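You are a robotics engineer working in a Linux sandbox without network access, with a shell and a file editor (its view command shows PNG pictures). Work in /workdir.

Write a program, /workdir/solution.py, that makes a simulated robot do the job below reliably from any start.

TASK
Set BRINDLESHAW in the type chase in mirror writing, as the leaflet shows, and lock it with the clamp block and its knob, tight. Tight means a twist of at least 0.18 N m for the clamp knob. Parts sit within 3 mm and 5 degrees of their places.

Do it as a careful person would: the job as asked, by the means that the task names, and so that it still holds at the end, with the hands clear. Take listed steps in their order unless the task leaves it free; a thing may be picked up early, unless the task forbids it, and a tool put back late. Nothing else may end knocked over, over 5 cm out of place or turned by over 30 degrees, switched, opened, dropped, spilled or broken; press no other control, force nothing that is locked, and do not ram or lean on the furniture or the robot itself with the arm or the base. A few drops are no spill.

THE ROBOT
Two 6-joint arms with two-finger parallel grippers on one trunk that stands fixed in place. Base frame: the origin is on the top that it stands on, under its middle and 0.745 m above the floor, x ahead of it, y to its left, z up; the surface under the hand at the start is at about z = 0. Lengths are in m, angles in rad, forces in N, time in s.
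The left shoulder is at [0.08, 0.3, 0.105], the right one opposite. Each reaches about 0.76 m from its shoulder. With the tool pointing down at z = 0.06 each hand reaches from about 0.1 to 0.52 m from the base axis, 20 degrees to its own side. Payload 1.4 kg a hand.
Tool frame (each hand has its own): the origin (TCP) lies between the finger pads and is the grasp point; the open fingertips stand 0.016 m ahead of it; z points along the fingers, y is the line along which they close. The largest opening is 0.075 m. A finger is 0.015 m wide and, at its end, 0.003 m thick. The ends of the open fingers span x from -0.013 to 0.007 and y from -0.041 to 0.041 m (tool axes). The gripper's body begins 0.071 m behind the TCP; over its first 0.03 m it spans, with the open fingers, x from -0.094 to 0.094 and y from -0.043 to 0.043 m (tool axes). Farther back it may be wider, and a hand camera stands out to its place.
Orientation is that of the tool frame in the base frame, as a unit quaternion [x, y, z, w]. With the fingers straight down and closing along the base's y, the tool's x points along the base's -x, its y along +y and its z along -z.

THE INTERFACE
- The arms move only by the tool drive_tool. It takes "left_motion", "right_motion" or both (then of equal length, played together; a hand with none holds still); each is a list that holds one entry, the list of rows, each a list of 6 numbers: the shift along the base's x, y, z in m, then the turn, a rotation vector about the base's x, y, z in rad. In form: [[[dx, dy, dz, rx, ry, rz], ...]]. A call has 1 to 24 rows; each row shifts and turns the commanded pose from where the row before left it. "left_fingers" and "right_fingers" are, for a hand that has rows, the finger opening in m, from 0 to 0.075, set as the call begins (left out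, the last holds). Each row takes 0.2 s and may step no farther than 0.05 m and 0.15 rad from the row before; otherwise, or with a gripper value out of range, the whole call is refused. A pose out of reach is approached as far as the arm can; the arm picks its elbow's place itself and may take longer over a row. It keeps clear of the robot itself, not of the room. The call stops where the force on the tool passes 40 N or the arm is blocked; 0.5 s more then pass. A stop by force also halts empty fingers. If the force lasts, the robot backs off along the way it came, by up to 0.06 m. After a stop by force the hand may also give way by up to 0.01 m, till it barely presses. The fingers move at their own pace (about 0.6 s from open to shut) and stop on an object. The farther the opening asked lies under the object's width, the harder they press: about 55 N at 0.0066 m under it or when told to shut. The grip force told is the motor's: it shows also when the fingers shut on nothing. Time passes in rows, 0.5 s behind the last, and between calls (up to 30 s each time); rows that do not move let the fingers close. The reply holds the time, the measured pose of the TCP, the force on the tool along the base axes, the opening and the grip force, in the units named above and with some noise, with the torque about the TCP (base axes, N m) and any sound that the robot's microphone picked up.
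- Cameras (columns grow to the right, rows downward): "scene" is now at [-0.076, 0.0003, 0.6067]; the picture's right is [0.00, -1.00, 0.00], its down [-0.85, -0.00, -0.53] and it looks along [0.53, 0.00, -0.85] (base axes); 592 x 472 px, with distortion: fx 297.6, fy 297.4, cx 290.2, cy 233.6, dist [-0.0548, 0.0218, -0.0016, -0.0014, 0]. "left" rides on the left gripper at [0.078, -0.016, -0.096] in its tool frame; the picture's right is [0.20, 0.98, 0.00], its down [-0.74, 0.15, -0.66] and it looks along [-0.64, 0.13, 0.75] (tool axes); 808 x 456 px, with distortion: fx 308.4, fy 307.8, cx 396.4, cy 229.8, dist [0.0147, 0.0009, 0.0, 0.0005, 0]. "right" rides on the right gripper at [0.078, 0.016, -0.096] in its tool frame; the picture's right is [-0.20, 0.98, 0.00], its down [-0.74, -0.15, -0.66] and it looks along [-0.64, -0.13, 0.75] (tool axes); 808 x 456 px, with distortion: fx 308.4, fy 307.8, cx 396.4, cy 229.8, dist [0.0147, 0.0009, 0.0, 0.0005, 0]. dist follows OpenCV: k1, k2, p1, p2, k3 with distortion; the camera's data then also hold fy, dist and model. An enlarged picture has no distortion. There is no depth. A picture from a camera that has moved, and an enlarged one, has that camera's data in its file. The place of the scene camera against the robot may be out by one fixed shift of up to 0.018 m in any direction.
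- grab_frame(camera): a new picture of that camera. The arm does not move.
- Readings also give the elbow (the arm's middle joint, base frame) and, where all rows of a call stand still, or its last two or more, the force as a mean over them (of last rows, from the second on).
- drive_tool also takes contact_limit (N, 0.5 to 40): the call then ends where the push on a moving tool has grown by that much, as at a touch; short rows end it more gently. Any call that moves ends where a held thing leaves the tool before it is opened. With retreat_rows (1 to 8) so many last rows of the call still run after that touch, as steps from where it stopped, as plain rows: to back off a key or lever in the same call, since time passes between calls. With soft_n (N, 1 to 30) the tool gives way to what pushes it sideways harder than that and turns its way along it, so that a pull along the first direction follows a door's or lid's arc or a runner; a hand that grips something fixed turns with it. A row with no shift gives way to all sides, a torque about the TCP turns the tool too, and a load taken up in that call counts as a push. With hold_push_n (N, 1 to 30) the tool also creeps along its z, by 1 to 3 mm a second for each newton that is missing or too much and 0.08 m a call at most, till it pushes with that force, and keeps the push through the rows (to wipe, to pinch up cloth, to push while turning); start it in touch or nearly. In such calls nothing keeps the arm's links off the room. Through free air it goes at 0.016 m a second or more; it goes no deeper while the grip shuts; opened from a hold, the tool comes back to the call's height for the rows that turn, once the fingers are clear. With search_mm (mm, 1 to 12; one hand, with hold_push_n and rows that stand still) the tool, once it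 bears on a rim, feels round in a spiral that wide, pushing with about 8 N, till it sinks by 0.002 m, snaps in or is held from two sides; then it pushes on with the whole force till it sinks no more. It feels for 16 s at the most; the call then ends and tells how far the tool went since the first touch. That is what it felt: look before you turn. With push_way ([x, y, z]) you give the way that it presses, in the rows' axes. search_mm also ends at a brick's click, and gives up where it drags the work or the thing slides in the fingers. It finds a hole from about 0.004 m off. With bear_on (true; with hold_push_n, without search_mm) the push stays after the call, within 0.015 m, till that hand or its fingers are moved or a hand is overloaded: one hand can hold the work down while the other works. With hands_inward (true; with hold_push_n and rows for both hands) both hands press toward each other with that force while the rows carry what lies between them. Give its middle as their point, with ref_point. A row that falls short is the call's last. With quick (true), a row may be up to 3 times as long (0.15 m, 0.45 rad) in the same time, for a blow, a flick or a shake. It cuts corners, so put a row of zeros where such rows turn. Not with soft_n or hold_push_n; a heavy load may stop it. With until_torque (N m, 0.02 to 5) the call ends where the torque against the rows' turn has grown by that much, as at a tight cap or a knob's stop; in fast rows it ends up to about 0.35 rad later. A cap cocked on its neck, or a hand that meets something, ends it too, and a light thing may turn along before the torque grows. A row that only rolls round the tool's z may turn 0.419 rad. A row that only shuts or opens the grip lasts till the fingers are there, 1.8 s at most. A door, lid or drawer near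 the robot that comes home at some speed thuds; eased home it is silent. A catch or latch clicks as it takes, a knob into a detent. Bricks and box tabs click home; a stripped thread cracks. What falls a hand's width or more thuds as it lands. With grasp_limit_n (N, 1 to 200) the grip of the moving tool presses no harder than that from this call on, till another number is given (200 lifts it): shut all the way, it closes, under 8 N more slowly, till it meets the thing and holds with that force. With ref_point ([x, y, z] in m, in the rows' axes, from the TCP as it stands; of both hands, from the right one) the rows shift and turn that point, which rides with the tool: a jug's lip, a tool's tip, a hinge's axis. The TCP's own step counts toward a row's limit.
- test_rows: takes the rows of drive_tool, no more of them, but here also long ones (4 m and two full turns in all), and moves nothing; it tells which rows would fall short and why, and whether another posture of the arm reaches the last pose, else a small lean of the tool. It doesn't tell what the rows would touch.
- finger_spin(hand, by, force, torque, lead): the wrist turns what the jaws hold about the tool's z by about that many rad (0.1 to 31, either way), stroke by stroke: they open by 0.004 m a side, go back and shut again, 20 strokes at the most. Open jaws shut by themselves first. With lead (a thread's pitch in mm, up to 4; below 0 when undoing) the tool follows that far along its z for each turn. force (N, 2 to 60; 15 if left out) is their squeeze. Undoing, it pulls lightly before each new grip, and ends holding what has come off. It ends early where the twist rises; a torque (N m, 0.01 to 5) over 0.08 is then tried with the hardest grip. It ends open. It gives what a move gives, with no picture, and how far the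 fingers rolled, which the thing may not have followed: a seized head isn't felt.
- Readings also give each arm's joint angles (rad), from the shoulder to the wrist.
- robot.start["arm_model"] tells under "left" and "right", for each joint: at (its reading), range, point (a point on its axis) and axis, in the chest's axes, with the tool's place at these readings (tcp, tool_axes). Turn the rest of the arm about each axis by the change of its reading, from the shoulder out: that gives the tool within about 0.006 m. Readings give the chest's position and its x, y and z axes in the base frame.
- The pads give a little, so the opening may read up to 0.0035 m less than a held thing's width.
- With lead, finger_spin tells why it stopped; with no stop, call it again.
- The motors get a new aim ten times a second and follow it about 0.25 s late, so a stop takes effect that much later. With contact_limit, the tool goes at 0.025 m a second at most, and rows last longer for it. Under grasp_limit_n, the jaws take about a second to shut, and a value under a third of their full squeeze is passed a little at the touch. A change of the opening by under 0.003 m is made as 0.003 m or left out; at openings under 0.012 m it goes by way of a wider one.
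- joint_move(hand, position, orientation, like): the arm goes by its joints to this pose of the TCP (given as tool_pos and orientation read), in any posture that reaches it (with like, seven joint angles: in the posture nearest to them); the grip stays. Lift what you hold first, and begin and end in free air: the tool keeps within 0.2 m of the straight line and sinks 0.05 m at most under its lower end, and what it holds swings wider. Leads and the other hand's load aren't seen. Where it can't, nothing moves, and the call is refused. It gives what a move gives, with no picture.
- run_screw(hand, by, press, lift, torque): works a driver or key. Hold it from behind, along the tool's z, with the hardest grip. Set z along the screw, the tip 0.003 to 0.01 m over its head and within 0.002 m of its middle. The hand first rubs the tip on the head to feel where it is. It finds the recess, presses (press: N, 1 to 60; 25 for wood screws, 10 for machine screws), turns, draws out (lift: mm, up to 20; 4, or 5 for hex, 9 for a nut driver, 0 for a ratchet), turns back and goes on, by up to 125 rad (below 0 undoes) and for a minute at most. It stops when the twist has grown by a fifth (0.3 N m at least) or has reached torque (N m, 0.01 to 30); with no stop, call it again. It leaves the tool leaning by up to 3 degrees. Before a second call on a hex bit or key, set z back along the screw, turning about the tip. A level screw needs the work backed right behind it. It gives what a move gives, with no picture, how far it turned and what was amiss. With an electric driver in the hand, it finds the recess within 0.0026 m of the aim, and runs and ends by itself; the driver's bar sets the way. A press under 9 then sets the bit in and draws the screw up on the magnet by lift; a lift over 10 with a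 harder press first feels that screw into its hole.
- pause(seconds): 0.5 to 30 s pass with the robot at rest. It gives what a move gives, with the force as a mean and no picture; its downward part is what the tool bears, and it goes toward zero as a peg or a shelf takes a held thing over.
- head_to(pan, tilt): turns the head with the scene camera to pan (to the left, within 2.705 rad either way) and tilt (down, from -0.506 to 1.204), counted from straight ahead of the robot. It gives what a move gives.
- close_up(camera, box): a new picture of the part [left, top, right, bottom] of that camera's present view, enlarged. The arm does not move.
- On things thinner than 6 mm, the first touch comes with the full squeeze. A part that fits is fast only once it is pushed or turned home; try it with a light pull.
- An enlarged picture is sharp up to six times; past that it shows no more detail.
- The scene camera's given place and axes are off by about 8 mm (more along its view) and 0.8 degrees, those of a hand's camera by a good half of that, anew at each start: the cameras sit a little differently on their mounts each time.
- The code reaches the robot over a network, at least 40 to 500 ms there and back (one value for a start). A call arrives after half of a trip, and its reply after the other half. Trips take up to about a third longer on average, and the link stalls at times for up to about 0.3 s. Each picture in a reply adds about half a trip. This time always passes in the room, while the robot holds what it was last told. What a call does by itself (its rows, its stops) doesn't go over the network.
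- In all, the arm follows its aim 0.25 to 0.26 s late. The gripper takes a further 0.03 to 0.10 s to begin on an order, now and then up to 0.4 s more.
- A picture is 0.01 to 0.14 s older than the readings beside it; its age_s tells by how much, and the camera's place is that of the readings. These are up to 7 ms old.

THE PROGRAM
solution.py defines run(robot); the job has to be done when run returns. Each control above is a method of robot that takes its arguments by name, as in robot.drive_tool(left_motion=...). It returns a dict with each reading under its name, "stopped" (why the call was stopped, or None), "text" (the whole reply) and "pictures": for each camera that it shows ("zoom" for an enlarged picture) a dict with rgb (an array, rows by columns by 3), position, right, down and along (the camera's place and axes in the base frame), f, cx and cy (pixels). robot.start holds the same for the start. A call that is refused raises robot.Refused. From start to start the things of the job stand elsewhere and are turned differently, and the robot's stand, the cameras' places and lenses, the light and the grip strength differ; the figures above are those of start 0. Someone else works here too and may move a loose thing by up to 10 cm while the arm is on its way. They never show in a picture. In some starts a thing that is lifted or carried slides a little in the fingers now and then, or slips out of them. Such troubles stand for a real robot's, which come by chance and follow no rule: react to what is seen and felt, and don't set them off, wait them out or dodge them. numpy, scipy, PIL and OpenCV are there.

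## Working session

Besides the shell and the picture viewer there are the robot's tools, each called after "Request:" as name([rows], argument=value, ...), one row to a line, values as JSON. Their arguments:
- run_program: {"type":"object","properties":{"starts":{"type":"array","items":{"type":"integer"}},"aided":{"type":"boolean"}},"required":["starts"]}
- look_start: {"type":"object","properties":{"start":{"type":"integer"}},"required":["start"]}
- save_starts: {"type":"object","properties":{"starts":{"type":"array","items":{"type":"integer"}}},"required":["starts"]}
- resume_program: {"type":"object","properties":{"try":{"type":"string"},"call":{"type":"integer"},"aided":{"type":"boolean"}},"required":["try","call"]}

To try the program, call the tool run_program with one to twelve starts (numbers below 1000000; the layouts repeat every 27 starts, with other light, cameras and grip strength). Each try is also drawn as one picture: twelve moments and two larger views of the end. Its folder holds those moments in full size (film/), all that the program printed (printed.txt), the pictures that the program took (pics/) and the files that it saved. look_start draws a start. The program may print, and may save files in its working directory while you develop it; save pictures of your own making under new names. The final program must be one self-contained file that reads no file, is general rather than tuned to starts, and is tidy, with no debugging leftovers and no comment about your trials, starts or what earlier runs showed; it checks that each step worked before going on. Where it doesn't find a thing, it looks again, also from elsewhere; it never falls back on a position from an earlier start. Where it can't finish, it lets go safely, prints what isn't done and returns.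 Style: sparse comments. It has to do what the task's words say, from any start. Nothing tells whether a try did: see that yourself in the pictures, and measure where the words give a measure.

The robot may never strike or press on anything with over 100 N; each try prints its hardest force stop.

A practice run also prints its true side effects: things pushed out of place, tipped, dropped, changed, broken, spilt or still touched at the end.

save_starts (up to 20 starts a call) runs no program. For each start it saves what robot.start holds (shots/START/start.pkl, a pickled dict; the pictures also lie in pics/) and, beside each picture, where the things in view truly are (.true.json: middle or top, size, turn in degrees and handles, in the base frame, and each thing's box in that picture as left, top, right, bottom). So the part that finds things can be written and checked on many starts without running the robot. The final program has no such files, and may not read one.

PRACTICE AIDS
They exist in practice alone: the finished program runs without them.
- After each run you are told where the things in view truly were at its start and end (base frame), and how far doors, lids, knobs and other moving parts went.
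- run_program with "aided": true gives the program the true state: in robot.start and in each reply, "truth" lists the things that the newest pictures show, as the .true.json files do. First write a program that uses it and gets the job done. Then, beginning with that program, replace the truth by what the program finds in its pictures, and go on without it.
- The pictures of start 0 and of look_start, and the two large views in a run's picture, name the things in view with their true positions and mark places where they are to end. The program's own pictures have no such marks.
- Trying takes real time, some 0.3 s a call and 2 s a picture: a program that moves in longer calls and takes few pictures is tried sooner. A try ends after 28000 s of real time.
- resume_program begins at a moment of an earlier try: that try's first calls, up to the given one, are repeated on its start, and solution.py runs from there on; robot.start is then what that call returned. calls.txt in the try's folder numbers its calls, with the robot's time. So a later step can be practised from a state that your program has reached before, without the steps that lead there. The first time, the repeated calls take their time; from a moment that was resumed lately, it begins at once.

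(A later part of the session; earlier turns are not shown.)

```bash
cd /workdir; cat src/world.py src/sight.py
```

```text
class Trouble(Exception):
    pass


def standing(shift, turn):
    return np.array([shift, shift, 0.3 * MM, 0.004, 0.004, turn])


def lift(z):
    return pose((0, 0, z))


def yaw_of(t):
    return math.atan2(t[1, 0], t[0, 0])


class World:
    """One Gaussian belief over the errors of the arms and the head and the poses of the things."""
    NOISE = np.diag([0.25 * MM] * 3 + [0.003] * 3) ** 2

    def __init__(self):
        self.value, self.slot, self.cov = {}, {}, np.zeros((0, 0))

    def __getitem__(self, name):
        return self.value[name]

    def __contains__(self, name):
        return name in self.value

    def things(self):
        return {name: t for name, t in self.value.items() if isinstance(name, str)}

    def put(self, name, value, spread):
        if name not in self.slot:
            self.slot[name] = slice(len(self.cov), len(self.cov) + 6)
            self.cov = np.pad(self.cov, (0, 6))
        s = self.slot[name]
        self.cov[s], self.cov[:, s] = 0, 0
        self.cov[s, s] = np.diag(spread) ** 2
        self.value[name] = value

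    def loosen(self, name, spread, keep=1.0):
        s = self.slot[name]
        self.cov[s] *= keep
        self.cov[:, s] *= keep
        self.cov[s, s] += np.diag(spread) ** 2

    def forget(self, name):
        self.value.pop(name, None)

    def seen_from(self, camera, t, name=None):
        """How the pose in which a camera sees a thing at t depends on the belief, and its covariance."""
        h = np.zeros((6, len(self.cov)))
        if name:
            h[:, self.slot[name]] = np.eye(6)
        for key, (speeds, spins) in camera.errors(t[:3, 3]).items():
            h[:, self.slot[key]] = -np.hstack([speeds @ t[:3, :3], spins @ t[:3, :3]]).T
        return h, h @ self.cov @ h.T + self.NOISE

    def surprise(self, camera, name, fit):
        _, s = self.seen_from(camera, self[name], name)
        d = difference(self[name], fit.pose, np.zeros(3))
        return d @ np.linalg.solve(np.eye(6) + fit.info @ s, fit.info @ d)

    def observe(self, camera, name, fit):
        h, s = self.seen_from(camera, self[name], name)
        after = np.linalg.inv(np.linalg.inv(s) + fit.info)
        gain = self.cov @ h.T @ np.linalg.inv(s)
        step = gain @ after @ (fit.info @ difference(self[name], fit.pose, np.zeros(3)) + fit.pull)
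        self.cov -= gain @ (s - after) @ gain.T
        for key, value in self.value.items():
            part = step[self.slot[key]]
            self.value[key] = value + part if value.ndim == 1 else shifted(value, part, np.zeros(3))


class Camera:
    def __init__(self, robot, world, name):
        self.robot, self.world, self.name = robot, world, name
        self.whole = View(robot.start["pictures"][name], self)

    def picture(self, at=None, size=0.0):
        """The whole picture, or a close-up that reaches at least size around a point of the room."""
        if at is None:
            return self.robot.grab_frame(camera=self.name)["pictures"][self.name]
        v = self.whole
        depth = max(apply(inv(self.eye), at)[2], 0.05)
        half = np.clip(size * v.f[0] / depth, v.h / 12, v.h / 2 - 1) * np.array([v.w / v.h, 1])
        middle = np.clip(v.project(at), half, (v.w, v.h) - half)
        box = [int(side) for side in np.r_[middle - half, middle + half]]
        return self.robot.close_up(camera=self.name, box=box)["pictures"]["zoom"]


class Head(Camera):
    def __init__(self, robot, world):
        super().__init__(robot, world, "scene")
        self.told = None
        world.put(("head", "shift"), np.zeros(6), [0.008] * 3 + [0.002] * 3)
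        world.put(("head", "mount"), np.zeros(6), [0.006, 0.006, 0.012, 0.014, 0.014, 0.014])

    @property
    def eye(self):
        shift, mount = self.world["head", "shift"], self.world["head", "mount"]
        return pose(shift[:3], shift[3:]) @ self.told @ pose(mount[:3], mount[3:])

    def errors(self, point):
        def free(t):
            axes = t[:3, :3].T
            return np.vstack([axes, np.cross(axes, point - t[:3, 3])]), np.vstack([0 * axes, axes])
        return {("head", "shift"): free(np.eye(4)), ("head", "mount"): free(self.eye)}

    def turn(self, pan):
        self.robot.head_to(pan=pan, tilt=1.05)
        self.robot.pause(seconds=0.5)
        self.world.loosen(("head", "mount"), [0.001] * 3 + [0.003] * 3)

    def view(self, at=None, size=0.0):
        pic = self.picture(at, size)
        u, _, v = np.linalg.svd(np.column_stack([pic["right"], pic["down"], pic["along"]]))
        self.told = pose(pic["position"], u @ v)
        return View(pic, self)


class Arm(Camera):
    """Moves one arm through joint space, allowing for the offsets and the friction of its joints."""
    OFFSET = np.radians([[-0.5, 0.5, 0.5, 2.0, 1.0, 0.0], [1.2, 1.0, 1.2, 2.0, 2.0, 3.0]])
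    PLAY = np.array([0.003, 0.002, 0.0025, 0.004, 0.004, 0.004])
    BAND = np.array([0.0046, 0.0092, 0.009, 0.007, 0.0068, 0.0077])

    def __init__(self, robot, world, hand):
        super().__init__(robot, world, hand)
        world.put((hand, "offset"), *self.OFFSET.copy())
        world.put((hand, "play"), np.zeros(6), self.PLAY)
        self.q = np.delete(robot.start[hand + "_joint angles"], 2)
        self.read(robot.start)
        self.aim = self.q.copy()
        self.band, self.sag = self.BAND.copy(), np.zeros(6)
        self.lens, self.calibrated = nominal_lens(hand), False
        self.holds, self.in_hand = None, None

    def read(self, reply):
        h = self.name
        q = inverse(h, pose(reply[h + "_tool_pos"], Rotation.from_quat(reply[h + "_orientation"]).as_matrix()))
        told = np.delete(reply[h + "_joint angles"], 2)
        if q is None or np.abs(q - told).max() > 0.02:
            q = told
        moved = np.linalg.norm(q - self.q)
        keep = 0.85 * math.exp(-moved)
        self.world.value[h, "play"] *= keep
        self.world.loosen((h, "play"), self.PLAY * math.sqrt(1 - keep ** 2), keep)
        self.world.loosen((h, "offset"), self.PLAY * 0.15 * math.sqrt(moved))
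        self.q, self.opening, self.squeeze = q, reply[h + "_gripper_width"], reply[h + "_grip_force"]
        self.force = np.array(reply[h + "_force"])

    @property
    def error(self):
        return self.world[self.name, "offset"] + self.world[self.name, "play"]

    @property
    def tool(self):
        return forward(self.name, self.q + self.error)

    @property
    def eye(self):
        return self.tool @ self.lens

    def errors(self, point):
        s, frames = SIDE[self.name], chain(self.name, self.q + self.error)[:6]
        local = ((0, 0, -s), (0, 1, 0), (0, 1, 0), (0, 1, 0), (-s, 0, 0), (0, 0, -s))
        axes = np.array([f[:3, :3] @ axis for f, axis in zip(frames, local)])
        moves = np.cross(axes, point - np.array([f[:3, 3] for f in frames])), axes
        return {(self.name, "offset"): moves, (self.name, "play"): moves}

    def solids(self, q=None, opening=None):
        q = self.q if q is None else q
        return arm_solids(self.name, q + self.error, round(self.opening if opening is None else opening, 3))

    def joints(self, t):
        q = inverse(self.name, t)
        if q is None:
            raise Trouble(f"out of the {self.name} arm's reach")
        return q - self.error

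    def drive(self, aims, fingers=None, **options):
        """Plays joint aims as rows, splitting those that are too long. Tells why it stopped, if it did."""
        rows, ends, last, before = [], [], self.aim, forward(self.name, self.aim)
        for aim in aims:
            goal = forward(self.name, aim)
            n = int(max(np.linalg.norm(goal[:3, 3] - before[:3, 3]) / 0.035,
                        np.linalg.norm(rotvec(goal[:3, :3] @ before[:3, :3].T)) / 0.13)) + 1
            for q in np.linspace(last, aim, n + 1)[1:]:
                t = forward(self.name, q)
                rows.append(np.r_[t[:3, 3] - before[:3, 3], rotvec(t[:3, :3] @ before[:3, :3].T)].tolist())
                ends.append(q)
                before = t
            last = aim
        if fingers is not None:
            options[self.name + "_fingers"] = float(fingers)
        for k in range(0, len(rows), 24):
            reply = self.robot.drive_tool(**{self.name + "_motion": [rows[k:k + 24]]}, **options)
            self.read(reply)
            self.aim = ends[k:k + 24][-1]
            if reply["stopped"]:
                note("STOPPED", reply["stopped"])
                self.aim = self.q.copy()
                return reply["stopped"]
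        return None

    def move(self, aims, **options):
        stop = self.drive(aims, **options)
        if stop:
            raise Trouble(stop)

    def lead(self, way):
        return self.sag + np.sign(way) * self.band

    def straight(self, t, pace=0.005):
        """Joint aims for a straight way from where the tool is to t, each leading its joint by the friction."""
        here = self.tool
        turn = rotvec(t[:3, :3] @ here[:3, :3].T)
        n = int(max(np.linalg.norm(t[:3, 3] - here[:3, 3]) / pace, np.linalg.norm(turn) / (8 * pace))) + 1
        qs = [self.joints(pose(here[:3, 3] + s * (t[:3, 3] - here[:3, 3]), rot(s * turn) @ here[:3, :3]))
              for s in np.arange(1, n + 1) / n]
        way = (qs[-1] - self.q) * (np.abs(qs[-1] - self.q) > 0.003)
        return [q + self.lead(way) for q in qs + qs[-1:]]

    def line(self, t, pace=0.005, **options):
        self.move(self.straight(t, pace), **options)

    def settle(self, t, tolerance=0.6 * MM, tries=4):
        """Brings the tool down to rest at t, each joint always arriving from the same side."""
        goal = self.joints(t)
        way = goal - self.joints(lift(0.012) @ t)
        way[[0, 4, 5]] = 0.02, 0.03, 0.03
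        way = np.sign(way) * np.maximum(np.abs(way), 0.02)
        for _ in range(tries):
            goal = self.joints(t)
            back = goal - way + self.lead(-way)
            self.move([back, back] + [goal - s * way + self.lead(way) for s in (0.75, 0.5, 0.25, 0, 0)])
            late = np.clip(goal - self.q, -0.008, 0.008)
            self.sag += 0.3 * late
            self.band = np.clip(self.band + 0.1 * np.sign(way) * late, 0.5 * self.BAND, 1.6 * self.BAND)
            miss = (self.tool - t)[:3, 3]
            note("settle", miss * 1e3, late * 1e3)
            if np.linalg.norm(miss[:2]) < tolerance:
                break

    def grip(self, opening, rows=4, **options):
        return self.drive([self.aim] * rows, fingers=opening, **options)

    def view(self, at=None, size=0.0):
        view = View(self.picture(at, size), self)
        view.hidden = finger_mask(view, self.tool, self.opening)
        return view

    def calibrate(self):
        """Finds where the camera sits on the hand from the fingertips in its picture."""
        view = View(self.picture(apply(self.tool, (0, 0, 0.008)), 0.033), self)
        cov = np.diag([0.005] * 3 + [0.012] * 3) ** 2
        fit = track([view], lambda eye: finger_edges(self.opening), self.tool, cov, self.lens[:3, 3], 70)
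        note("lens", fit.support, difference(self.tool, fit.pose, np.zeros(3)) * U)
        if fit.support > 0.7:
            self.lens, self.calibrated = inv(fit.pose) @ self.eye, True


HALF_TURN = pose(r=(0, 0, math.pi))
TRAY_FLOOR = 4 * MM
SYMMETRIC = "IHSN"
SPOTTERS = {"chase": (spot_chase, 0.13), "block": (spot_block, 0.06), "knob": (spot_knob, 0.045)}
SPOT_ERROR = {"chase": (0.012, 0.005, 0.05), "card": (0.015, 0.015, 0.04), "block": (0.005, 0.004, 0.1),
              "knob": (0.004, 0.004, 0.08)}
# Places that are lighter on a part than on the same part turned by half a turn.
LIGHT_MARKS = {"block": np.column_stack([ring(-HOLE_X, 1.5 * MM, 6), np.full(6, BLOCK[2])]),
               "chase": np.vstack([np.linspace((STUD_X, 0, 0.026), (STUD_X, 0, 0.038), 12),
                                   np.linspace((-0.03, -0.029, FLOOR), (0.03, -0.029, FLOOR), 12)])}


def apart(a, b):
    return np.linalg.norm(a[:2, 3] - b[:2, 3])


class Sight:
    """Finds and follows the things in the pictures of all three cameras."""

    def __init__(self, robot):
        self.robot, self.world = robot, World()
        self.head = Head(robot, self.world)
        self.arms = [Arm(robot, self.world, hand) for hand in SIDE]
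        self.row, self.facing, self.clutter = {}, {}, []

    def look(self, camera, at=None, size=0.0, card=True):
        view = camera.view(at, size)
        solids = MAST + [s for arm in self.arms for s in arm.solids()[:5 if arm is camera else None]]
        view.hide(grown(solids, 0.012) + (card_solids(self.world["card"]) if card and "card" in self.world else []))
        return view

    def covers(self, camera, name):
        """The solids that may cover a thing."""
        w, solids = self.world, []
        if "chase" in w and name != "card":
            solids += [s for part, t in self.row.items() if part != name for s in solids_of(part, w["chase"] @ t)]
            solids += solids_of("chase", w["chase"])[1:] if name != "chase" else []
        if camera in self.arms and camera.holds not in (None, name):
            solids += solids_of(camera.holds, camera.tool @ camera.in_hand)
        return grown(solids, 0.5 * MM)

    def fit(self, views, name, t, cov, pivot=(0, 0, 0)):
        anchor = self.world["chase"] if name == "chase" and name in self.world else t
        covers = [(inv(anchor) @ frame, low, high) for frame, low, high in self.covers(views[0].camera, name)]

        def model(eye):
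            e = edges_of(name, eye)
            return e[~shadowed(e[:, :3] + (eye - e[:, :3]) * 0.004, eye, covers)]
        fit = track(views, model, t, cov, pivot, 60)
        show(name, views, model, fit.pose)
        return fit

    def take_in(self, view, name, fit):
        w, camera = self.world, view.camera
        if name == "card":
            fit = fit._replace(info=np.linalg.solve(np.eye(6) + 100 * fit.info @ w.NOISE, fit.info), pull=np.zeros(6))
        if name == "knob" and name in w:
            w.value[name] = w[name] @ pose(r=(0, 0, yaw_of(inv(w[name]) @ fit.pose)))
            w.loosen(name, [0, 0, 0, 0, 0, 0.1])
        if name not in w or w.surprise(camera, name, fit) > 40:
            note("NEW" if name not in w else f"MOVED {w.surprise(camera, name, fit):.0f}", name)
            level = TRAY_FLOOR * (self.wood_around(view, fit.pose, 0.022) > 0.5 and name in WIDTH)
            w.put(name, pose((*fit.pose[:2, 3], level), (0, 0, yaw_of(fit.pose))), standing(0.05, 0.3))
        w.observe(camera, name, fit)
        self.facing[name] = yaw_of(w[name])
        check(camera, name, w)

    def follow(self, name, views):
        """Refines a thing's pose, if the views show it about where it is believed to be."""
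        w, camera = self.world, views[0].camera
        fit = self.fit(views, name, w[name], 2 * w.seen_from(camera, w[name], name)[1])
        note("follow", name, round(fit.support, 2), fit.count, difference(w[name], fit.pose, np.zeros(3)) * U)
        if fit.support < 0.6 or fit.count < 30:
            return False
        self.take_in(views[0], name, fit)
        return True

    def verify(self, name, t, views):
        """The fit of a thing that was spotted at t, or None if its edges are not there."""
        camera = views[0].camera
        cov = self.world.seen_from(camera, t)[1]
        along, across, turn = SPOT_ERROR.get(name, (0.001, 0.001, 0.06))
        ray = apply(inv(t), camera.eye[:3, 3])
        ray = np.r_[ray / ray[2], 0, 0, 0]
        cov = np.diag([along ** 2, across ** 2, 1e-7, cov[3, 3], cov[4, 4], turn ** 2]) + cov[2, 2] * np.outer(ray, ray)
        if name == "chase" and self.row and math.cos(yaw_of(t) - self.facing[name]) < 0:
            t, cov = t @ HALF_TURN, cov * np.outer(*[(-1, -1, 1, -1, -1, 1)] * 2)
        fit = self.fit(views, name, t, cov)
        if name in LIGHT_MARKS and fit.support > 0.4 and not (name == "chase" and self.row):
            contrast = self.mark_contrast(views, name, fit.pose)
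            note("contrast", round(float(contrast), 2))
            if abs(contrast) < 0.2:
                return None
            if contrast < 0:
                fit = self.fit(views, name, fit.pose @ HALF_TURN, np.diag(np.diag(cov)) / 4)
        note("verify", camera.name, name, round(fit.support, 2), fit.count, difference(t, fit.pose, np.zeros(3)) * U)
        return fit if fit.support > 0.6 and fit.count >= 30 else None

    def confirm(self, name, t, views):
        fit = self.verify(name, t, views)
        if fit:
            self.take_in(views[0], name, fit)
        return bool(fit)

    @staticmethod
    def mark_contrast(views, name, t):
        """Above zero if a part lies the way round that t has it."""
        points = np.array([apply(t, LIGHT_MARKS[name]), apply(t @ HALF_TURN, LIGHT_MARKS[name])])
        for view in views:
            rgb, seen = view.colours(points)
            if seen.all(0).sum() >= 6:
                light = np.log(rgb[:, seen.all(0), 0] + 20)
                return (light[0] - light[1]).mean()
        return 0.0

    @staticmethod
    def wood_around(view, t, radius):
        rgb, seen = view.colours(apply(t, np.column_stack([ring(0, radius, 36), np.zeros(36)]))[None])
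        return ((rgb[..., 0] > 1.45 * rgb[..., 2]) & seen).sum() / max(seen.sum(), 1)

    def read_letters(self, view, middle, half, wanted):
        w, eye, fits = self.world, view.eye, {}
        found = [f for f in read_type(view, TRAY_FLOOR, middle, half) if f[0] > 0.42]
        turns = [np.exp(1j * yaw_of(t)) for score, letter, t in found if score > 0.6 and letter not in SYMMETRIC + "C"]
        for score, letter, t in found:
            if letter in fits or letter not in wanted or letter in self.row:
                continue
            if score < 0.7 and (letter in w and apart(w[letter], t) > 0.05
                                or any(apart(t, u) < 0.015 for other, u in w.things().items() if other != letter)):
                continue
            if letter in SYMMETRIC:
                if letter not in self.facing and not turns:
                    continue
                if math.cos(yaw_of(t) - self.facing.get(letter, np.angle(sum(turns)))) < 0:
                    t = t @ HALF_TURN
            fit = self.verify(letter, t, [view])
            if fit:
                fits[letter] = fit
        for letter, fit in fits.items():
            self.take_in(view, letter, fit._replace(pose=view.eye @ inv(eye) @ fit.pose))
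        return set(fits)

    def scan(self, camera, wanted):
        """Looks for things all over a camera's view and tells which of them it saw."""
        view, seen = self.look(camera, card="card" not in wanted), set()
        if "card" in wanted:
            if camera is self.head and any(self.confirm("card", t, [view]) for _, t in spot_card(view)):
                seen.add("card")
            if "card" in self.world:
                view.hide(card_solids(self.world["card"]))
        for name, (spot, size) in SPOTTERS.items():
            if name in wanted and any(self.confirm(name, t, [self.look(camera, t[:3, 3], size), view])
                                      for _, t in spot(view)[:2]):
                seen.add(name)
        if wanted & set(WIDTH):
            for middle, half in spot_warm(view)[:3]:
                seen |= self.read_letters(self.look(camera, middle, half + 0.015), middle, half, wanted - seen)
        return seen

    def sight_held(self, arm, view):
        """Refines where the held part sits in the hand; False if it is not seen there."""
        name, t = arm.holds, arm.tool @ arm.in_hand
        for scale in (1, 3):
            spread = np.array([0.8 * MM * scale, 0.5 * MM, 0.8 * MM * scale, 0.01, 0.03 * scale, 0.01])
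            if name == "knob":
                spread[[1, 3, 5]] = spread[0], spread[4], 0.1
            elif abs(arm.in_hand[1, 1]) < 0.5:
                spread = spread[[1, 0, 2, 4, 3, 5]]
            fit = self.fit([view], name, t, np.diag(spread) ** 2, (0, 0, 0.017))
            note("held", name, round(fit.support, 2), fit.count, difference(t, fit.pose, np.zeros(3)) * U)
            if fit.support > 0.55 and fit.count >= 20:
                arm.in_hand = inv(arm.tool) @ fit.pose
                return True
        return False
```

```bash
cd /workdir; cat src/kin.py src/solids.py src/devlog.py build.sh; sed -n 1,60p src/models.py
```

```text
import math
from collections import namedtuple
from functools import lru_cache

import cv2
import numpy as np
from scipy.ndimage import gaussian_filter1d, maximum_filter1d
from scipy.spatial.transform import Rotation

SIDE = {"left": 1.0, "right": -1.0}
SHOULDER_R, SHOULDER_Z = 0.02, 0.105
UPPER, FORE, FORE_BEND, WRIST = 0.264, 0.25224, 0.2402, 0.0739
TCP_X, TCP_Z = 0.0441, 0.1663
Q_LOW = np.array([-2.583, -1.535, 0.26, -1.535, 0.035, -2.059])
Q_HIGH = np.array([3.019, 2.059, 3.054, 1.535, 3.106, 2.059])


def rot(v):
    return cv2.Rodrigues(np.asarray(v, float))[0]


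def rotvec(m):
    return Rotation.from_matrix(m[:3, :3]).as_rotvec()


def pose(p=(0, 0, 0), r=(0, 0, 0)):
    t = np.eye(4)
    t[:3, :3] = r if np.ndim(r) == 2 else rot(r)
    t[:3, 3] = p
    return t


def inv(t):
    return pose(-t[:3, :3].T @ t[:3, 3], t[:3, :3].T)


def apply(t, p):
    return np.asarray(p, float) @ t[:3, :3].T + t[:3, 3]


def chain(hand, q):
    s = SIDE[hand]
    base = pose((0.06, 0.3 * s, SHOULDER_Z), (0, 0, -s * q[0]))
    upper = base @ pose((SHOULDER_R, 0, 0), (0, q[1], 0))
    fore = upper @ pose((0, 0, UPPER), (0, q[2], 0))
    wrist = fore @ pose((-FORE * math.sin(FORE_BEND), 0, FORE * math.cos(FORE_BEND)), (0, q[3], 0))
    swing = wrist @ pose((0, 0, WRIST), (-s * (q[4] - math.pi / 2), 0, 0))
    roll = swing @ pose(r=(0, 0, -s * q[5]))
    return base, upper, fore, wrist, swing, roll, roll @ pose((TCP_X, 0, TCP_Z))


def forward(hand, q):
    return chain(hand, q)[-1]


def inverse(hand, t):
    s = SIDE[hand]
    w = apply(t, (-TCP_X, 0, -TCP_Z)) - (0.06, 0.3 * s, SHOULDER_Z)
    heading = math.atan2(w[1], w[0])
    m = rot((0, 0, -heading)) @ t[:3, :3]
    pitch = math.atan2(m[0, 2], m[2, 2]) % (2 * math.pi)
    swing = -math.asin(np.clip(m[1, 2], -1, 1))
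    roll = math.atan2(m[1, 0], m[1, 1])
    r = math.hypot(w[0], w[1]) - SHOULDER_R - WRIST * math.sin(pitch)
    z = w[2] - WRIST * math.cos(pitch)
    c = (r * r + z * z - UPPER ** 2 - FORE ** 2) / (2 * UPPER * FORE)
    if abs(c) >= 1:
        return None
    bend = math.acos(c)
    lift = math.atan2(r, z) - math.atan2(FORE * math.sin(bend), UPPER + FORE * c)
    elbow = bend + FORE_BEND
    return np.array([-s * heading, lift, elbow, pitch - lift - elbow, math.pi / 2 - s * swing, -s * roll])


# Solids are boxes (frame, low corner, high corner).
CARD_WIDTH, CARD_SLANT, CARD_FOOT, CARD_HEIGHT = 0.42, 0.297, 0.0965, 0.265
CARD_FACE = pose((0, -CARD_FOOT, 0), (-math.acos(CARD_HEIGHT / CARD_SLANT), 0, 0))
MAST = [(np.eye(4), (-0.05, -0.05, 0), (0.05, 0.05, 0.045)),
        (pose(r=(0, -0.33, 0)), (-0.025, -0.022, 0), (0.04, 0.022, 0.5))]
LINKS = ((0, (-0.045, -0.04, -0.105), (0.055, 0.04, 0.04)),
         (1, (-0.036, -0.04, 0), (0.036, 0.04, 0.17)),
         (1, (-0.04, -0.052, 0.17), (0.04, 0.052, 0.30)),
         (2, (-0.09, -0.045, -0.03), (0.0, 0.045, 0.10)),
         (2, (-0.092, -0.038, 0.10), (-0.028, 0.038, 0.275)),
         (3, (-0.035, -0.04, 0), (0.065, 0.04, 0.10)),
         (6, (-0.078, -0.034, -0.15), (-0.01, 0.034, -0.08)),
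         (6, (-0.094, -0.045, -0.101), (0.01, 0.045, -0.06)),
         (6, (0.01, -0.034, -0.122), (0.1, 0.034, -0.078)))


def card_solids(t):
    return [(t @ CARD_FACE, (-CARD_WIDTH / 2, 0, 0), (CARD_WIDTH / 2, 0.05, CARD_SLANT)),
            (t, (-CARD_WIDTH / 2, 0, 0), (CARD_WIDTH / 2, CARD_FOOT, 0.19))]


def arm_solids(hand, q, opening):
    frames = chain(hand, q)
    side = opening / 2
    return [(frames[k], low, high) for k, low, high in LINKS] + [
        (frames[6], (-0.062, -side - 0.034, -0.08), (0.007, side + 0.034, -0.035)),
        (frames[6], (-0.04, -side - 0.016, -0.035), (0.007, side + 0.016, -0.008)),
        (frames[6], (-0.018, -side - 0.007, -0.008), (0.007, side + 0.007, 0.016))]


def grown(solids, by):
    return [(frame, np.subtract(low, by), np.add(high, by)) for frame, low, high in solids]


def size_of(name):
    if name in WIDTH:
        return np.array([WIDTH[name], DEPTH, FACE])
    return {"block": BLOCK, "knob": np.array([2 * KNOB_R, 2 * KNOB_R, KNOB_H])}[name]


def solids_of(name, t):
    if name == "card":
        return card_solids(t)
    if name == "chase":
        return [(t, (-CHASE_END, -CHASE_SIDE, 0), (CHASE_END, CHASE_SIDE, FLOOR)),
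                (t, (-CHASE_END, -WALL_OUT, 0), (CHASE_END, WALL_OUT, WALL_TOP)),
                (t, (STUD_X - STUD_R, -STUD_R, 0), (STUD_X + STUD_R, STUD_R, STUD_TOP))]
    x, y, z = size_of(name)
    return [(t, (-x / 2, -y / 2, 0), (x / 2, y / 2, z))]


@lru_cache(None)
def skin(low, high):
    sides = [np.linspace(a, b, int((b - a) / 0.035) + 2) for a, b in zip(low, high)]
    p = np.stack(np.meshgrid(*sides), -1).reshape(-1, 3)
    return p[((p == low) | (p == high)).any(1)]


def points_of(solids):
    return np.vstack([apply(frame, skin(tuple(low), tuple(high))) for frame, low, high in solids])


def distance(points, solids):
    """The least distance from the points to the solids; below zero inside one."""
    least = 1.0
    for frame, low, high in solids:
        p = (points - frame[:3, 3]) @ frame[:3, :3]
        out = np.maximum(low - p, p - high)
        least = min(least, (np.linalg.norm(np.maximum(out, 0), axis=1) + np.minimum(out.max(1), 0)).min())
    return least


import pickle as _pickle, time as _time
np.set_printoptions(precision=4, suppress=True, linewidth=170)


class _Logged:
    """Development only: records every call and reply."""
    def __init__(self, robot):
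        self._r = robot
        self.start = robot.start
        self.Refused = robot.Refused
        self._f = open("log.pkl", "wb")
        self.n = 0
        self.truth = {}
        self._put("start", {}, robot.start)

    def _put(self, name, args, r):
        for t in r.get("truth") or []:
            self.truth[t["name"]] = t
        lite = {k: v for k, v in r.items() if k != "pictures"}
        lite["pictures"] = {c: {k: v for k, v in p.items() if k != "rgb"} for c, p in (r.get("pictures") or {}).items()}
        _pickle.dump((self.n, name, args, lite), self._f)
        self._f.flush()

    def note(self, tag, **kw):
        _pickle.dump((self.n, "note", dict(tag=tag, **kw), {}), self._f)
        self._f.flush()

    def __getattr__(self, name):
        fn = getattr(self._r, name)
        def call(**kw):
            r = fn(**kw)
            self.n += 1
            self._put(name, kw, r)
            return r
        return call


_run = run


def run(robot):
    t0 = _time.time()
    lg = _Logged(robot)
    globals()["LOG"] = lg
    try:
        _run(lg)
    finally:
        print("real seconds", round(_time.time() - t0), "cpu", round(_time.process_time()), "calls", lg.n)


U = np.array([1e3, 1e3, 1e3, 57.3, 57.3, 57.3])
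_notes = open("notes.txt", "w")


def note(*a):
    print(LOG.n, *[np.array2string(np.asarray(v), precision=1, floatmode="fixed") if isinstance(v, (np.ndarray, list)) else v for v in a], file=_notes, flush=True)


def show(tag, views, model, t):
    for k, v in enumerate(views):
        im = np.ascontiguousarray(v.rgb[:, :, ::-1].astype(np.uint8))
        if v.hidden is not None:
            cv2.drawContours(im, cv2.findContours((v.hidden > 0.5).astype(np.uint8), cv2.RETR_LIST, cv2.CHAIN_APPROX_SIMPLE)[0], -1, (255, 0, 255), 1)
        e = model(apply(inv(t), v.eye[:3, 3]))
        for u in v.project(apply(t, e[:, :3])):
            if abs(u).max() < 3000:
                cv2.circle(im, tuple(np.round(u * 8).astype(int).tolist()), 10, (0, 255, 0), -1, cv2.LINE_AA, 3)
        cv2.imwrite(f"fit_{LOG.n:04d}_{tag}_{k}.jpg", im)


def _short(n):
    n = n.split()
    return n[1].upper() if n[0] == "letter" else n[0] if n[-1] == "tray" else {"leaflet": "card"}.get(n[-1], n[-1])


def true_pose(name):
    for n, t in LOG.truth.items():
        if _short(n) == name:
            return pose((*t["centre"][:2], t["foot_top_z"][0]), (0, 0, math.radians(t["yaw"])))


def check(camera, name, w):
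    t = true_pose(name)
    if t is not None:
        d = difference(t, w[name], np.zeros(3)) * U
        note("   truth", name, d[[0, 1, 2, 5]], "WRONG" if np.abs(d[:2]).max() > 45 or (abs(d[5]) > 10 and name != "knob") else "")
#!/bin/sh
cd /workdir/src && cat kin.py view.py track.py models.py solids.py find.py world.py sight.py "$@" devlog.py > ../solution.py && cd .. && python3 -c "import ast;ast.parse(open('solution.py').read())"


# Part frames: origin under the middle, x along the line of type (away from the stud), z up.
MM = 0.001
DEPTH, SHOULDER, FACE = 21.0 * MM, 21.2 * MM, 23.6 * MM
WIDTH = {c: w * MM for c, w in dict(B=13.7, R=14.4, I=9.6, N=15.8, D=15.3, L=12.7, E=13.2, S=14.2, H=15.0,
                                    A=17.5, W=21.0, T=15.0, C=16.2).items()}
GLYPHS = {
    "B": "0,83 -18,78 -34,67 -43,52 -45,30 -42,21 -33,6 -47,-8 -53,-26 -53,-39 -44,-62 -31,-75 -16,-81 -4,-83 53,-83"
         " 53,83|-22,-18 -10,-10 27,-9 27,-57 -8,-57 -19,-51 -27,-36|-16,48 -4,57 27,57 27,17 -4,17 -15,25 -19,38",
    "R": "57,83 -6,83 -24,75 -39,62 -49,40 -49,26 -46,14 -34,-4 -16,-16 -57,-83 -27,-83 11,-19 31,-19 31,-83 57,-83"
         "|-18,47 -5,57 31,57 31,7 0,7 -14,13 -23,30",
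    "I": "-33,83 -33,57 -13,57 -13,-57 -33,-57 -33,-83 33,-83 33,-57 13,-57 13,57 33,57 33,83",
    "N": "-63,83 -63,-83 -43,-83 37,30 37,-83 63,-83 63,83 43,83 -37,-30 -37,83",
    "D": "-20,73 -36,61 -47,47 -58,24 -61,0 -58,-24 -47,-47 -36,-61 -20,-73 -2,-81 16,-83 61,-83 61,83 16,83 -2,81"
         "|35,57 35,-57 6,-56 -10,-49 -26,-33 -35,-8 -35,8 -26,33 -10,49 6,56",
    "L": "48,83 22,83 22,-57 -48,-57 -48,-83 48,-83",
    "E": "-51,83 -51,57 25,57 25,16 -36,16 -36,-10 25,-10 25,-57 -51,-57 -51,-83 51,-83 51,83",
    "S": "0,83 -16,81 -32,74 -53,56 -35,37 -18,52 0,57 18,52 28,40 28,30 17,17 -16,11 -33,3 -45,-6 -52,-19 -56,-36"
         " -52,-51 -42,-66 -31,-75 -16,-81 0,-83 16,-81 32,-74 53,-56 35,-37 18,-52 0,-57 -18,-52 -28,-40 -28,-30"
         " -17,-17 16,-11 33,-3 45,6 52,19 56,36 52,51 42,66 31,75 16,81",
    "H": "-59,83 -59,-83 -33,-83 -33,-13 33,-13 33,-83 59,-83 59,83 33,83 33,13 -33,13 -33,83",
    "A": "-14,83 -72,-83 -45,-83 -30,-41 30,-41 45,-83 72,-83 14,83|0,44 21,-15 -21,-15",
    "W": "90,83 63,83 38,-26 8,76 -8,76 -38,-26 -63,83 -90,83 -51,-83 -28,-83 0,11 28,-83 51,-83",
    "T": "-59,83 -59,57 -13,57 -13,-83 13,-83 13,57 59,57 59,83",
    "C": "-10,83 -36,78 -67,57 -53,36 -25,54 -9,57 9,53 22,44 34,29 40,10 40,-10 34,-29 22,-44 9,-53 -9,-57 -25,-54"
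         " -53,-36 -67,-57 -36,-78 -10,-83 17,-78 41,-62 58,-41 66,-14 66,14 58,41 41,62 17,78",
}
CHASE_END, CHASE_SIDE, FLOOR = 124.5 * MM, 34.9 * MM, 12.4 * MM
WALL_TOP, WALL_OUT, WALL_IN, BEVEL, CHANNEL_END = 22.4 * MM, 23.07 * MM, 10.95 * MM, 1.2 * MM, 113.42 * MM
STUD_X, STUD_TOP, STUD_R = -97.5 * MM, 39.75 * MM, 3.0 * MM
BLOCK, HOLE_X, HOLE_R = np.array([60.0, 21.0, 20.7]) * MM, -15.05 * MM, 3.65 * MM
KNOB_R, KNOB_ROOT, KNOB_BORE, KNOB_TEETH = 14.5 * MM, 13.45 * MM, 3.43 * MM, 24
KNOB_NECK, KNOB_H = 6.0 * MM, 18.0 * MM

ANY, DARKER, WARMER = (0, 0, 0), (-0.33, -0.34, -0.33), (0.8, 0, -0.6)
OFF_BLUE, OFF_RED, OFF_BRASS = (0.3, 0, -1.1), (-0.8, 0.4, 0), (-0.6, -0.2, 0.8)


def clockwise(xy):
    xy = np.asarray(xy, float)
    return xy if (xy[:, 0] * np.roll(xy[:, 1], -1) - xy[:, 1] * np.roll(xy[:, 0], -1)).sum() < 0 else xy[::-1]


def loop(xy, z, step, change, trim=0.0008):
    p = np.column_stack([xy, np.full(len(xy), z)])
    return np.vstack([edge(a, b, step, change, min(trim, 0.3 * np.linalg.norm(b - a)))
                      for a, b in zip(p, np.roll(p, -1, 0))])


def oblong(a, b):
    return np.array([(a, b), (a, -b), (-a, -b), (-a, b)])


def ring(x, radius, n):
    a = -2 * math.pi * np.arange(n) / n
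    return np.column_stack([x + radius * np.cos(a), radius * np.sin(a)])


def faces_eye(e, eye):
```

```bash
cd /workdir; wc runs/012_start0/notes.txt; ls runs/012_start0 | head -20; grep -v "^.\{0,12\}\(seen\|fit\|scan\)" runs/012_start0/notes.txt | cut -c1-170 | awk 'NR>30' | head -150
```

```text
  488  4631 22810 runs/012_start0/notes.txt
calls.txt
film
film.png
fit_0005_card_0.jpg
fit_0006_chase_0.jpg
fit_0006_chase_1.jpg
fit_0007_block_0.jpg
fit_0007_block_1.jpg
fit_0008_knob_0.jpg
fit_0008_knob_1.jpg
fit_0009_A_0.jpg
fit_0009_E_0.jpg
fit_0009_H_0.jpg
fit_0009_I_0.jpg
fit_0009_R_0.jpg
fit_0009_T_0.jpg
fit_0009_W_0.jpg
fit_0010_B_0.jpg
fit_0010_C_0.jpg
fit_0010_D_0.jpg
9 NEW I
9    truth I [ 2.0 -3.9 -0.0  2.3] 
9 NEW H
9    truth H [ 1.8 -4.2  0.0  1.6] 
9 NEW E
9    truth E [ 1.0 -4.6 -0.0  2.2] 
10 verify scene S 0.83 116 [ 0.2  0.9 -0.3  0.0  0.1 -3.3]
10 verify scene C 0.87 117 [ 0.2  0.7 -0.0 -0.0 -0.0  3.4]
10 verify scene D 0.86 120 [ 0.6  0.6 -0.1  0.0  0.0  3.7]
10 verify scene B 0.87 121 [ 0.2  0.9 -0.2 -0.0  0.0 -3.7]
10 verify scene L 0.88 103 [ 0.2  1.2 -0.5  0.0 -0.1 -3.9]
10 verify scene N 0.88 129 [ 0.6  1.0  0.0 -0.0  0.0 -3.5]
10 NEW S
10    truth S [ 5.4  1.9 -0.0  0.1] 
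10 NEW C
10 NEW D
10    truth D [ 5.9  2.7 -0.0 -0.1] 
10 NEW B
10    truth B [ 7.5  3.6 -0.0 -0.3] 
10 NEW L
10    truth L [ 6.5  3.7 -0.0 -0.5] 
10 NEW N
10    truth N [7.1 2.7 0.0 0.0] 
13 verify scene card 0.85 82 [-1.3  6.5  2.2 -0.1 -0.2  0.2]
16 verify scene card 0.94 67 [ 2.0  3.7 -5.5  0.1  0.3 -0.7]
16 route left 0 13 0.025
17 route right 0 13 0.025
18 route left 0 1 0.025
21 verify left T 0.86 110 [  3.0  11.4 -11.7  -0.9   1.0   0.2]
21 verify left E 0.82 117 [ 0.3  8.6 -9.0 -0.5  1.2  0.4]
21 verify left A 0.88 118 [  2.0   7.6 -10.1  -1.5   1.4   0.1]
21    truth T [-7.3 -1.4 -0.0  2.4] 
21    truth E [-6.5 -5.8  0.1  2.1] 
21    truth A [-3.2 -5.7 -0.0  1.3] 
21 route left 0 12 0.025
24 verify left T 0.87 99 [-0.2  0.4  0.1  0.1 -0.0 -0.0]
24 verify left A 0.82 119 [-0.2 -0.0 -0.2 -0.1 -0.2 -0.3]
24 verify left E 0.82 117 [0.4 0.0 0.5 0.1 0.1 0.0]
24 verify left I 0.79 91 [-0.0  0.2 -0.2 -0.0  0.7  0.6]
24 verify left W 0.86 140 [-0.3  0.1 -0.1 -0.1  0.3 -0.0]
24 verify left R 0.83 120 [ 0.7  0.7 -0.2  0.0  0.0 -0.4]
24    truth T [-5.4 -8.8 -0.1  1.3] 
24    truth A [-4.6 -8.9 -0.0  1.2] 
24    truth E [-6.6 -9.1  0.0  1.6] 
24    truth I [-4.0 -8.8 -0.0  2.1] 
24    truth W [-2.7 -9.0  0.0  1.1] 
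24    truth R [-3.8 -7.3 -0.1  1.2] 
24 route left 0 12 0.025
27 contrast -0.7
27 verify left chase 0.82 731 [   5.9    1.8    1.3   -0.1    0.1 -178.6]
27    truth chase [-2.8 -6.7  0.3  0.4] 
28 contrast 1.34
28 verify left block 0.87 280 [ 0.9 -1.7  0.8 -0.1 -0.0  6.0]
28    truth block [-2.2  5.4  0.0  0.7] 
29 verify left knob 0.84 151 [ 2.8 -3.7 -2.2  0.3  0.1 -6.3]
29    truth knob [ -1.8   4.9  -0.2 -88.4] 
30 verify left T 0.83 103 [-0.1  0.7 -0.7  0.0 -0.1  0.8]
30 verify left I 0.85 96 [-0.0  0.5 -0.4  0.0 -0.1  0.6]
30 verify left W 0.93 131 [ 0.4  1.0 -0.2 -0.1 -0.0  0.1]
30 verify left A 0.86 116 [-0.8  1.0 -1.3 -0.0 -0.0  0.2]
30 verify left H 0.84 120 [ 0.3  0.2 -0.1  0.1 -0.0  0.2]
30 verify left E 0.79 108 [-0.6  1.0 -1.0 -0.0  0.1  0.8]
30    truth T [-5.1 -9.9 -0.1  1.3] 
30    truth I [-4.0 -9.0 -0.1  1.8] 
30    truth W [-3.4 -9.1 -0.0  1.0] 
30    truth A [-4.1 -9.6 -0.2  1.0] 
30    truth H [-4.4 -8.5  0.0  1.3] 
30    truth E [-5.6 -9.2 -0.1  1.5] 
31 route left 0 23 0.025
32 route right 0 1 0.025
35 route right 0 12 0.025
38 contrast 1.34
38 verify right block 0.9 280 [14.9  5.2 -8.2 -0.5  0.7 -9.5]
38    truth block [-6.3  2.9  0.2  0.3] 
39 verify right C 0.92 108 [ 0.1 -0.2  0.5 -0.1  0.2 -3.6]
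39 verify right L 0.9 104 [-0.1  0.6 -0.6 -0.1 -0.4 -3.0]
39 verify right D 0.89 121 [-1.0  0.2 -1.1 -0.1 -0.1  4.2]
39 verify right S 0.84 118 [-1.8  0.9 -1.5 -0.1 -0.1 -3.4]
39    truth C [ 3.8 -4.8  0.0 -0.3] 
39    truth L [ 3.9 -5.4 -0.1 -0.1] 
39    truth D [ 3.5 -6.0 -0.0 -0.1] 
39    truth S [ 3.3 -6.6 -0.0 -0.2] 
40 route right 0 12 0.025
43 contrast -1.02
43 verify right chase 0.8 1094 [   0.4   -5.5    3.4    0.5    0.5 -179.1]
43    truth chase [-2.7 -9.1  0.4 -0.2] 
44 contrast 1.26
44 verify right block 0.84 280 [-4.3  1.0 -0.7 -0.0  0.1 -2.2]
44    truth block [-6.7  3.4  0.1  0.2] 
45 verify right knob 0.72 119 [-1.4  4.2 -1.2 -0.1  0.2  7.5]
45    truth knob [ -2.5   7.6  -0.1 -74.4] 
46 verify right D 0.8 120 [ 0.4  0.3  0.1 -0.0 -0.1  3.2]
46 verify right L 0.82 103 [-0.3  0.3  0.1 -0.0  0.2  3.7]
46 verify right C 0.87 119 [ 0.1  0.5  0.5 -0.0  0.0  3.6]
46 verify right B 0.81 125 [0.1 0.1 0.4 0.0 0.3 3.8]
46 verify right N 0.82 127 [-0.2 -0.4  0.4 -0.0 -0.2 -4.0]
46 verify right S 0.89 116 [-0.3  0.0 -0.1 -0.0 -0.0  3.9]
46    truth D [ 2.8 -6.1 -0.0 -0.3] 
46    truth L [ 3.1 -5.5 -0.1 -0.2] 
46    truth C [ 3.5 -5.4  0.1 -0.4] 
46    truth B [ 3.6 -5.8  0.1 -0.3] 
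46    truth N [ 3.3 -6.5  0.1 -0.5] 
46    truth S [ 2.2 -6.4 -0.1 -0.1] 
47 route right 0 23 0.025
51 verify scene card 0.94 67 [ 1.9  4.3 -6.7  0.1  0.3  0.2]
52 contrast -0.98
52 verify scene chase 0.81 1089 [   1.8    1.4    4.6    0.5   -0.1 -179.2]
52    truth chase [-3.0 -8.4  0.3 -0.2] 
56 verify scene card 0.7 144 [ 4.4 14.9 -1.8 -0.2 -0.3 -0.6]
57 contrast -0.88
57 verify scene chase 0.82 1112 [   1.5    0.1   -0.7    0.0    0.1 -179.1]
57    truth chase [-3.0 -8.4  0.3 -0.2] 
61 verify scene card 0.71 125 [-6.3 11.2  0.1 -0.3 -0.2 -0.6]
62 contrast -0.91
62 verify scene chase 0.84 1112 [  -0.4   -2.8   -0.2   -0.0    0.0 -179.3]
62    truth chase [-3.0 -8.4  0.3 -0.2] 
63 direct B right 0 [3.1 0.0 0.0]
63 route right 0 21 0.025
65 verify right B 0.79 116 [ 0.4 -0.2  1.4 -0.4 -0.0  3.7]
65    truth B [ 3.4 -6.8  0.2 -0.5] 
66 settle [-0.7 -0.2 -1.1] [ 5.5  1.2 -5.3  3.4  5.0  5.0]
67 settle [-0.5  0.5 -1.4] [-2.6 -7.0 -2.3  3.2  1.0  0.5]
68 follow B 0.7 116 [ 0.1 -1.0  0.4 -0.6  0.0  0.2]
68    truth B [ 3.4 -6.8  0.2 -0.5] 
69 at grasp [-0.5  0.1  0.5 -0.3  0.2 -0.2]
70 gripped 0.02 54.0
72 held B 0.69 87 [-0.8  0.0 -0.4 -0.4  0.6  0.1]
72 grip low, front 11.6 1.1
72 route right 0 14 0.025
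75 follow chase 0.76 391 [ 1.0  4.4  2.5 -0.5  0.4 -0.3]
75    truth chase [-4.0 -8.1  0.3 -0.2] 
76 held B 0.66 87 [ 0.2 -0.1  0.4 -0.1  0.2  0.0]
77 settle [-1.1  0.3 -0.5] [-1.2  0.3 -2.7  2.8  4.9 -5.9]
78 settle [-0.7  0.1 -0.1] [-1.9  3.1 -4.8  3.7  0.9  1.4]
79 held B 0.72 81 [ 0.2 -0.1  0.1 -0.2 -0.3  0.2]
80 follow chase 0.77 324 [-0.9  0.2  0.4 -0.5  0.3  0.1]
80    truth chase [-4.2 -8.0  0.3 -0.2] 
80 IN CHASE [-7.4 -1.0 15.1 -0.0 -0.4  0.3] [0.9 0.7 0.5]
81 settle [ 1.0 -0.1  0.2] [ 2.7 -0.3  1.0 -0.6  1.0  3.3]
82 settle [ 0.0  1.0 -0.3] [ 0.6 -0.7  0.5  3.5  2.7 -3.6]
83 settle [-0.4 -0.6  0.2] [-0.1  6.3 -8.0  5.2  1.4  1.4]
84 held B 0.72 81 [ 0.0 -0.0 -0.0 -0.1  0.0  0.0]
85 follow chase 0.77 327 [-0.1  0.1  0.8 -0.4  0.2  0.1]
85    truth chase [-4.3 -8.0  0.3 -0.2] 
85 IN CHASE [-7.7 -0.7 14.7  0.1  0.1  0.1] [ 0.1 -0.6  0.6]
86 settle [ 0.5 -0.4  0.9] [ 2.8 -1.1  4.7 -6.3  3.1  2.5]
87 held B 0.74 81 [ 0.0 -0.0  0.1 -0.1  0.0 -0.0]
88 follow chase 0.77 331 [-0.4  0.2  0.3 -0.3  0.2 -0.0]
88    truth chase [-4.4 -7.9  0.3 -0.2] 
88 IN CHASE [-7.2  0.1 15.9 -0.2 -0.1 -0.0] [-0.3  0.2  0.7]
```

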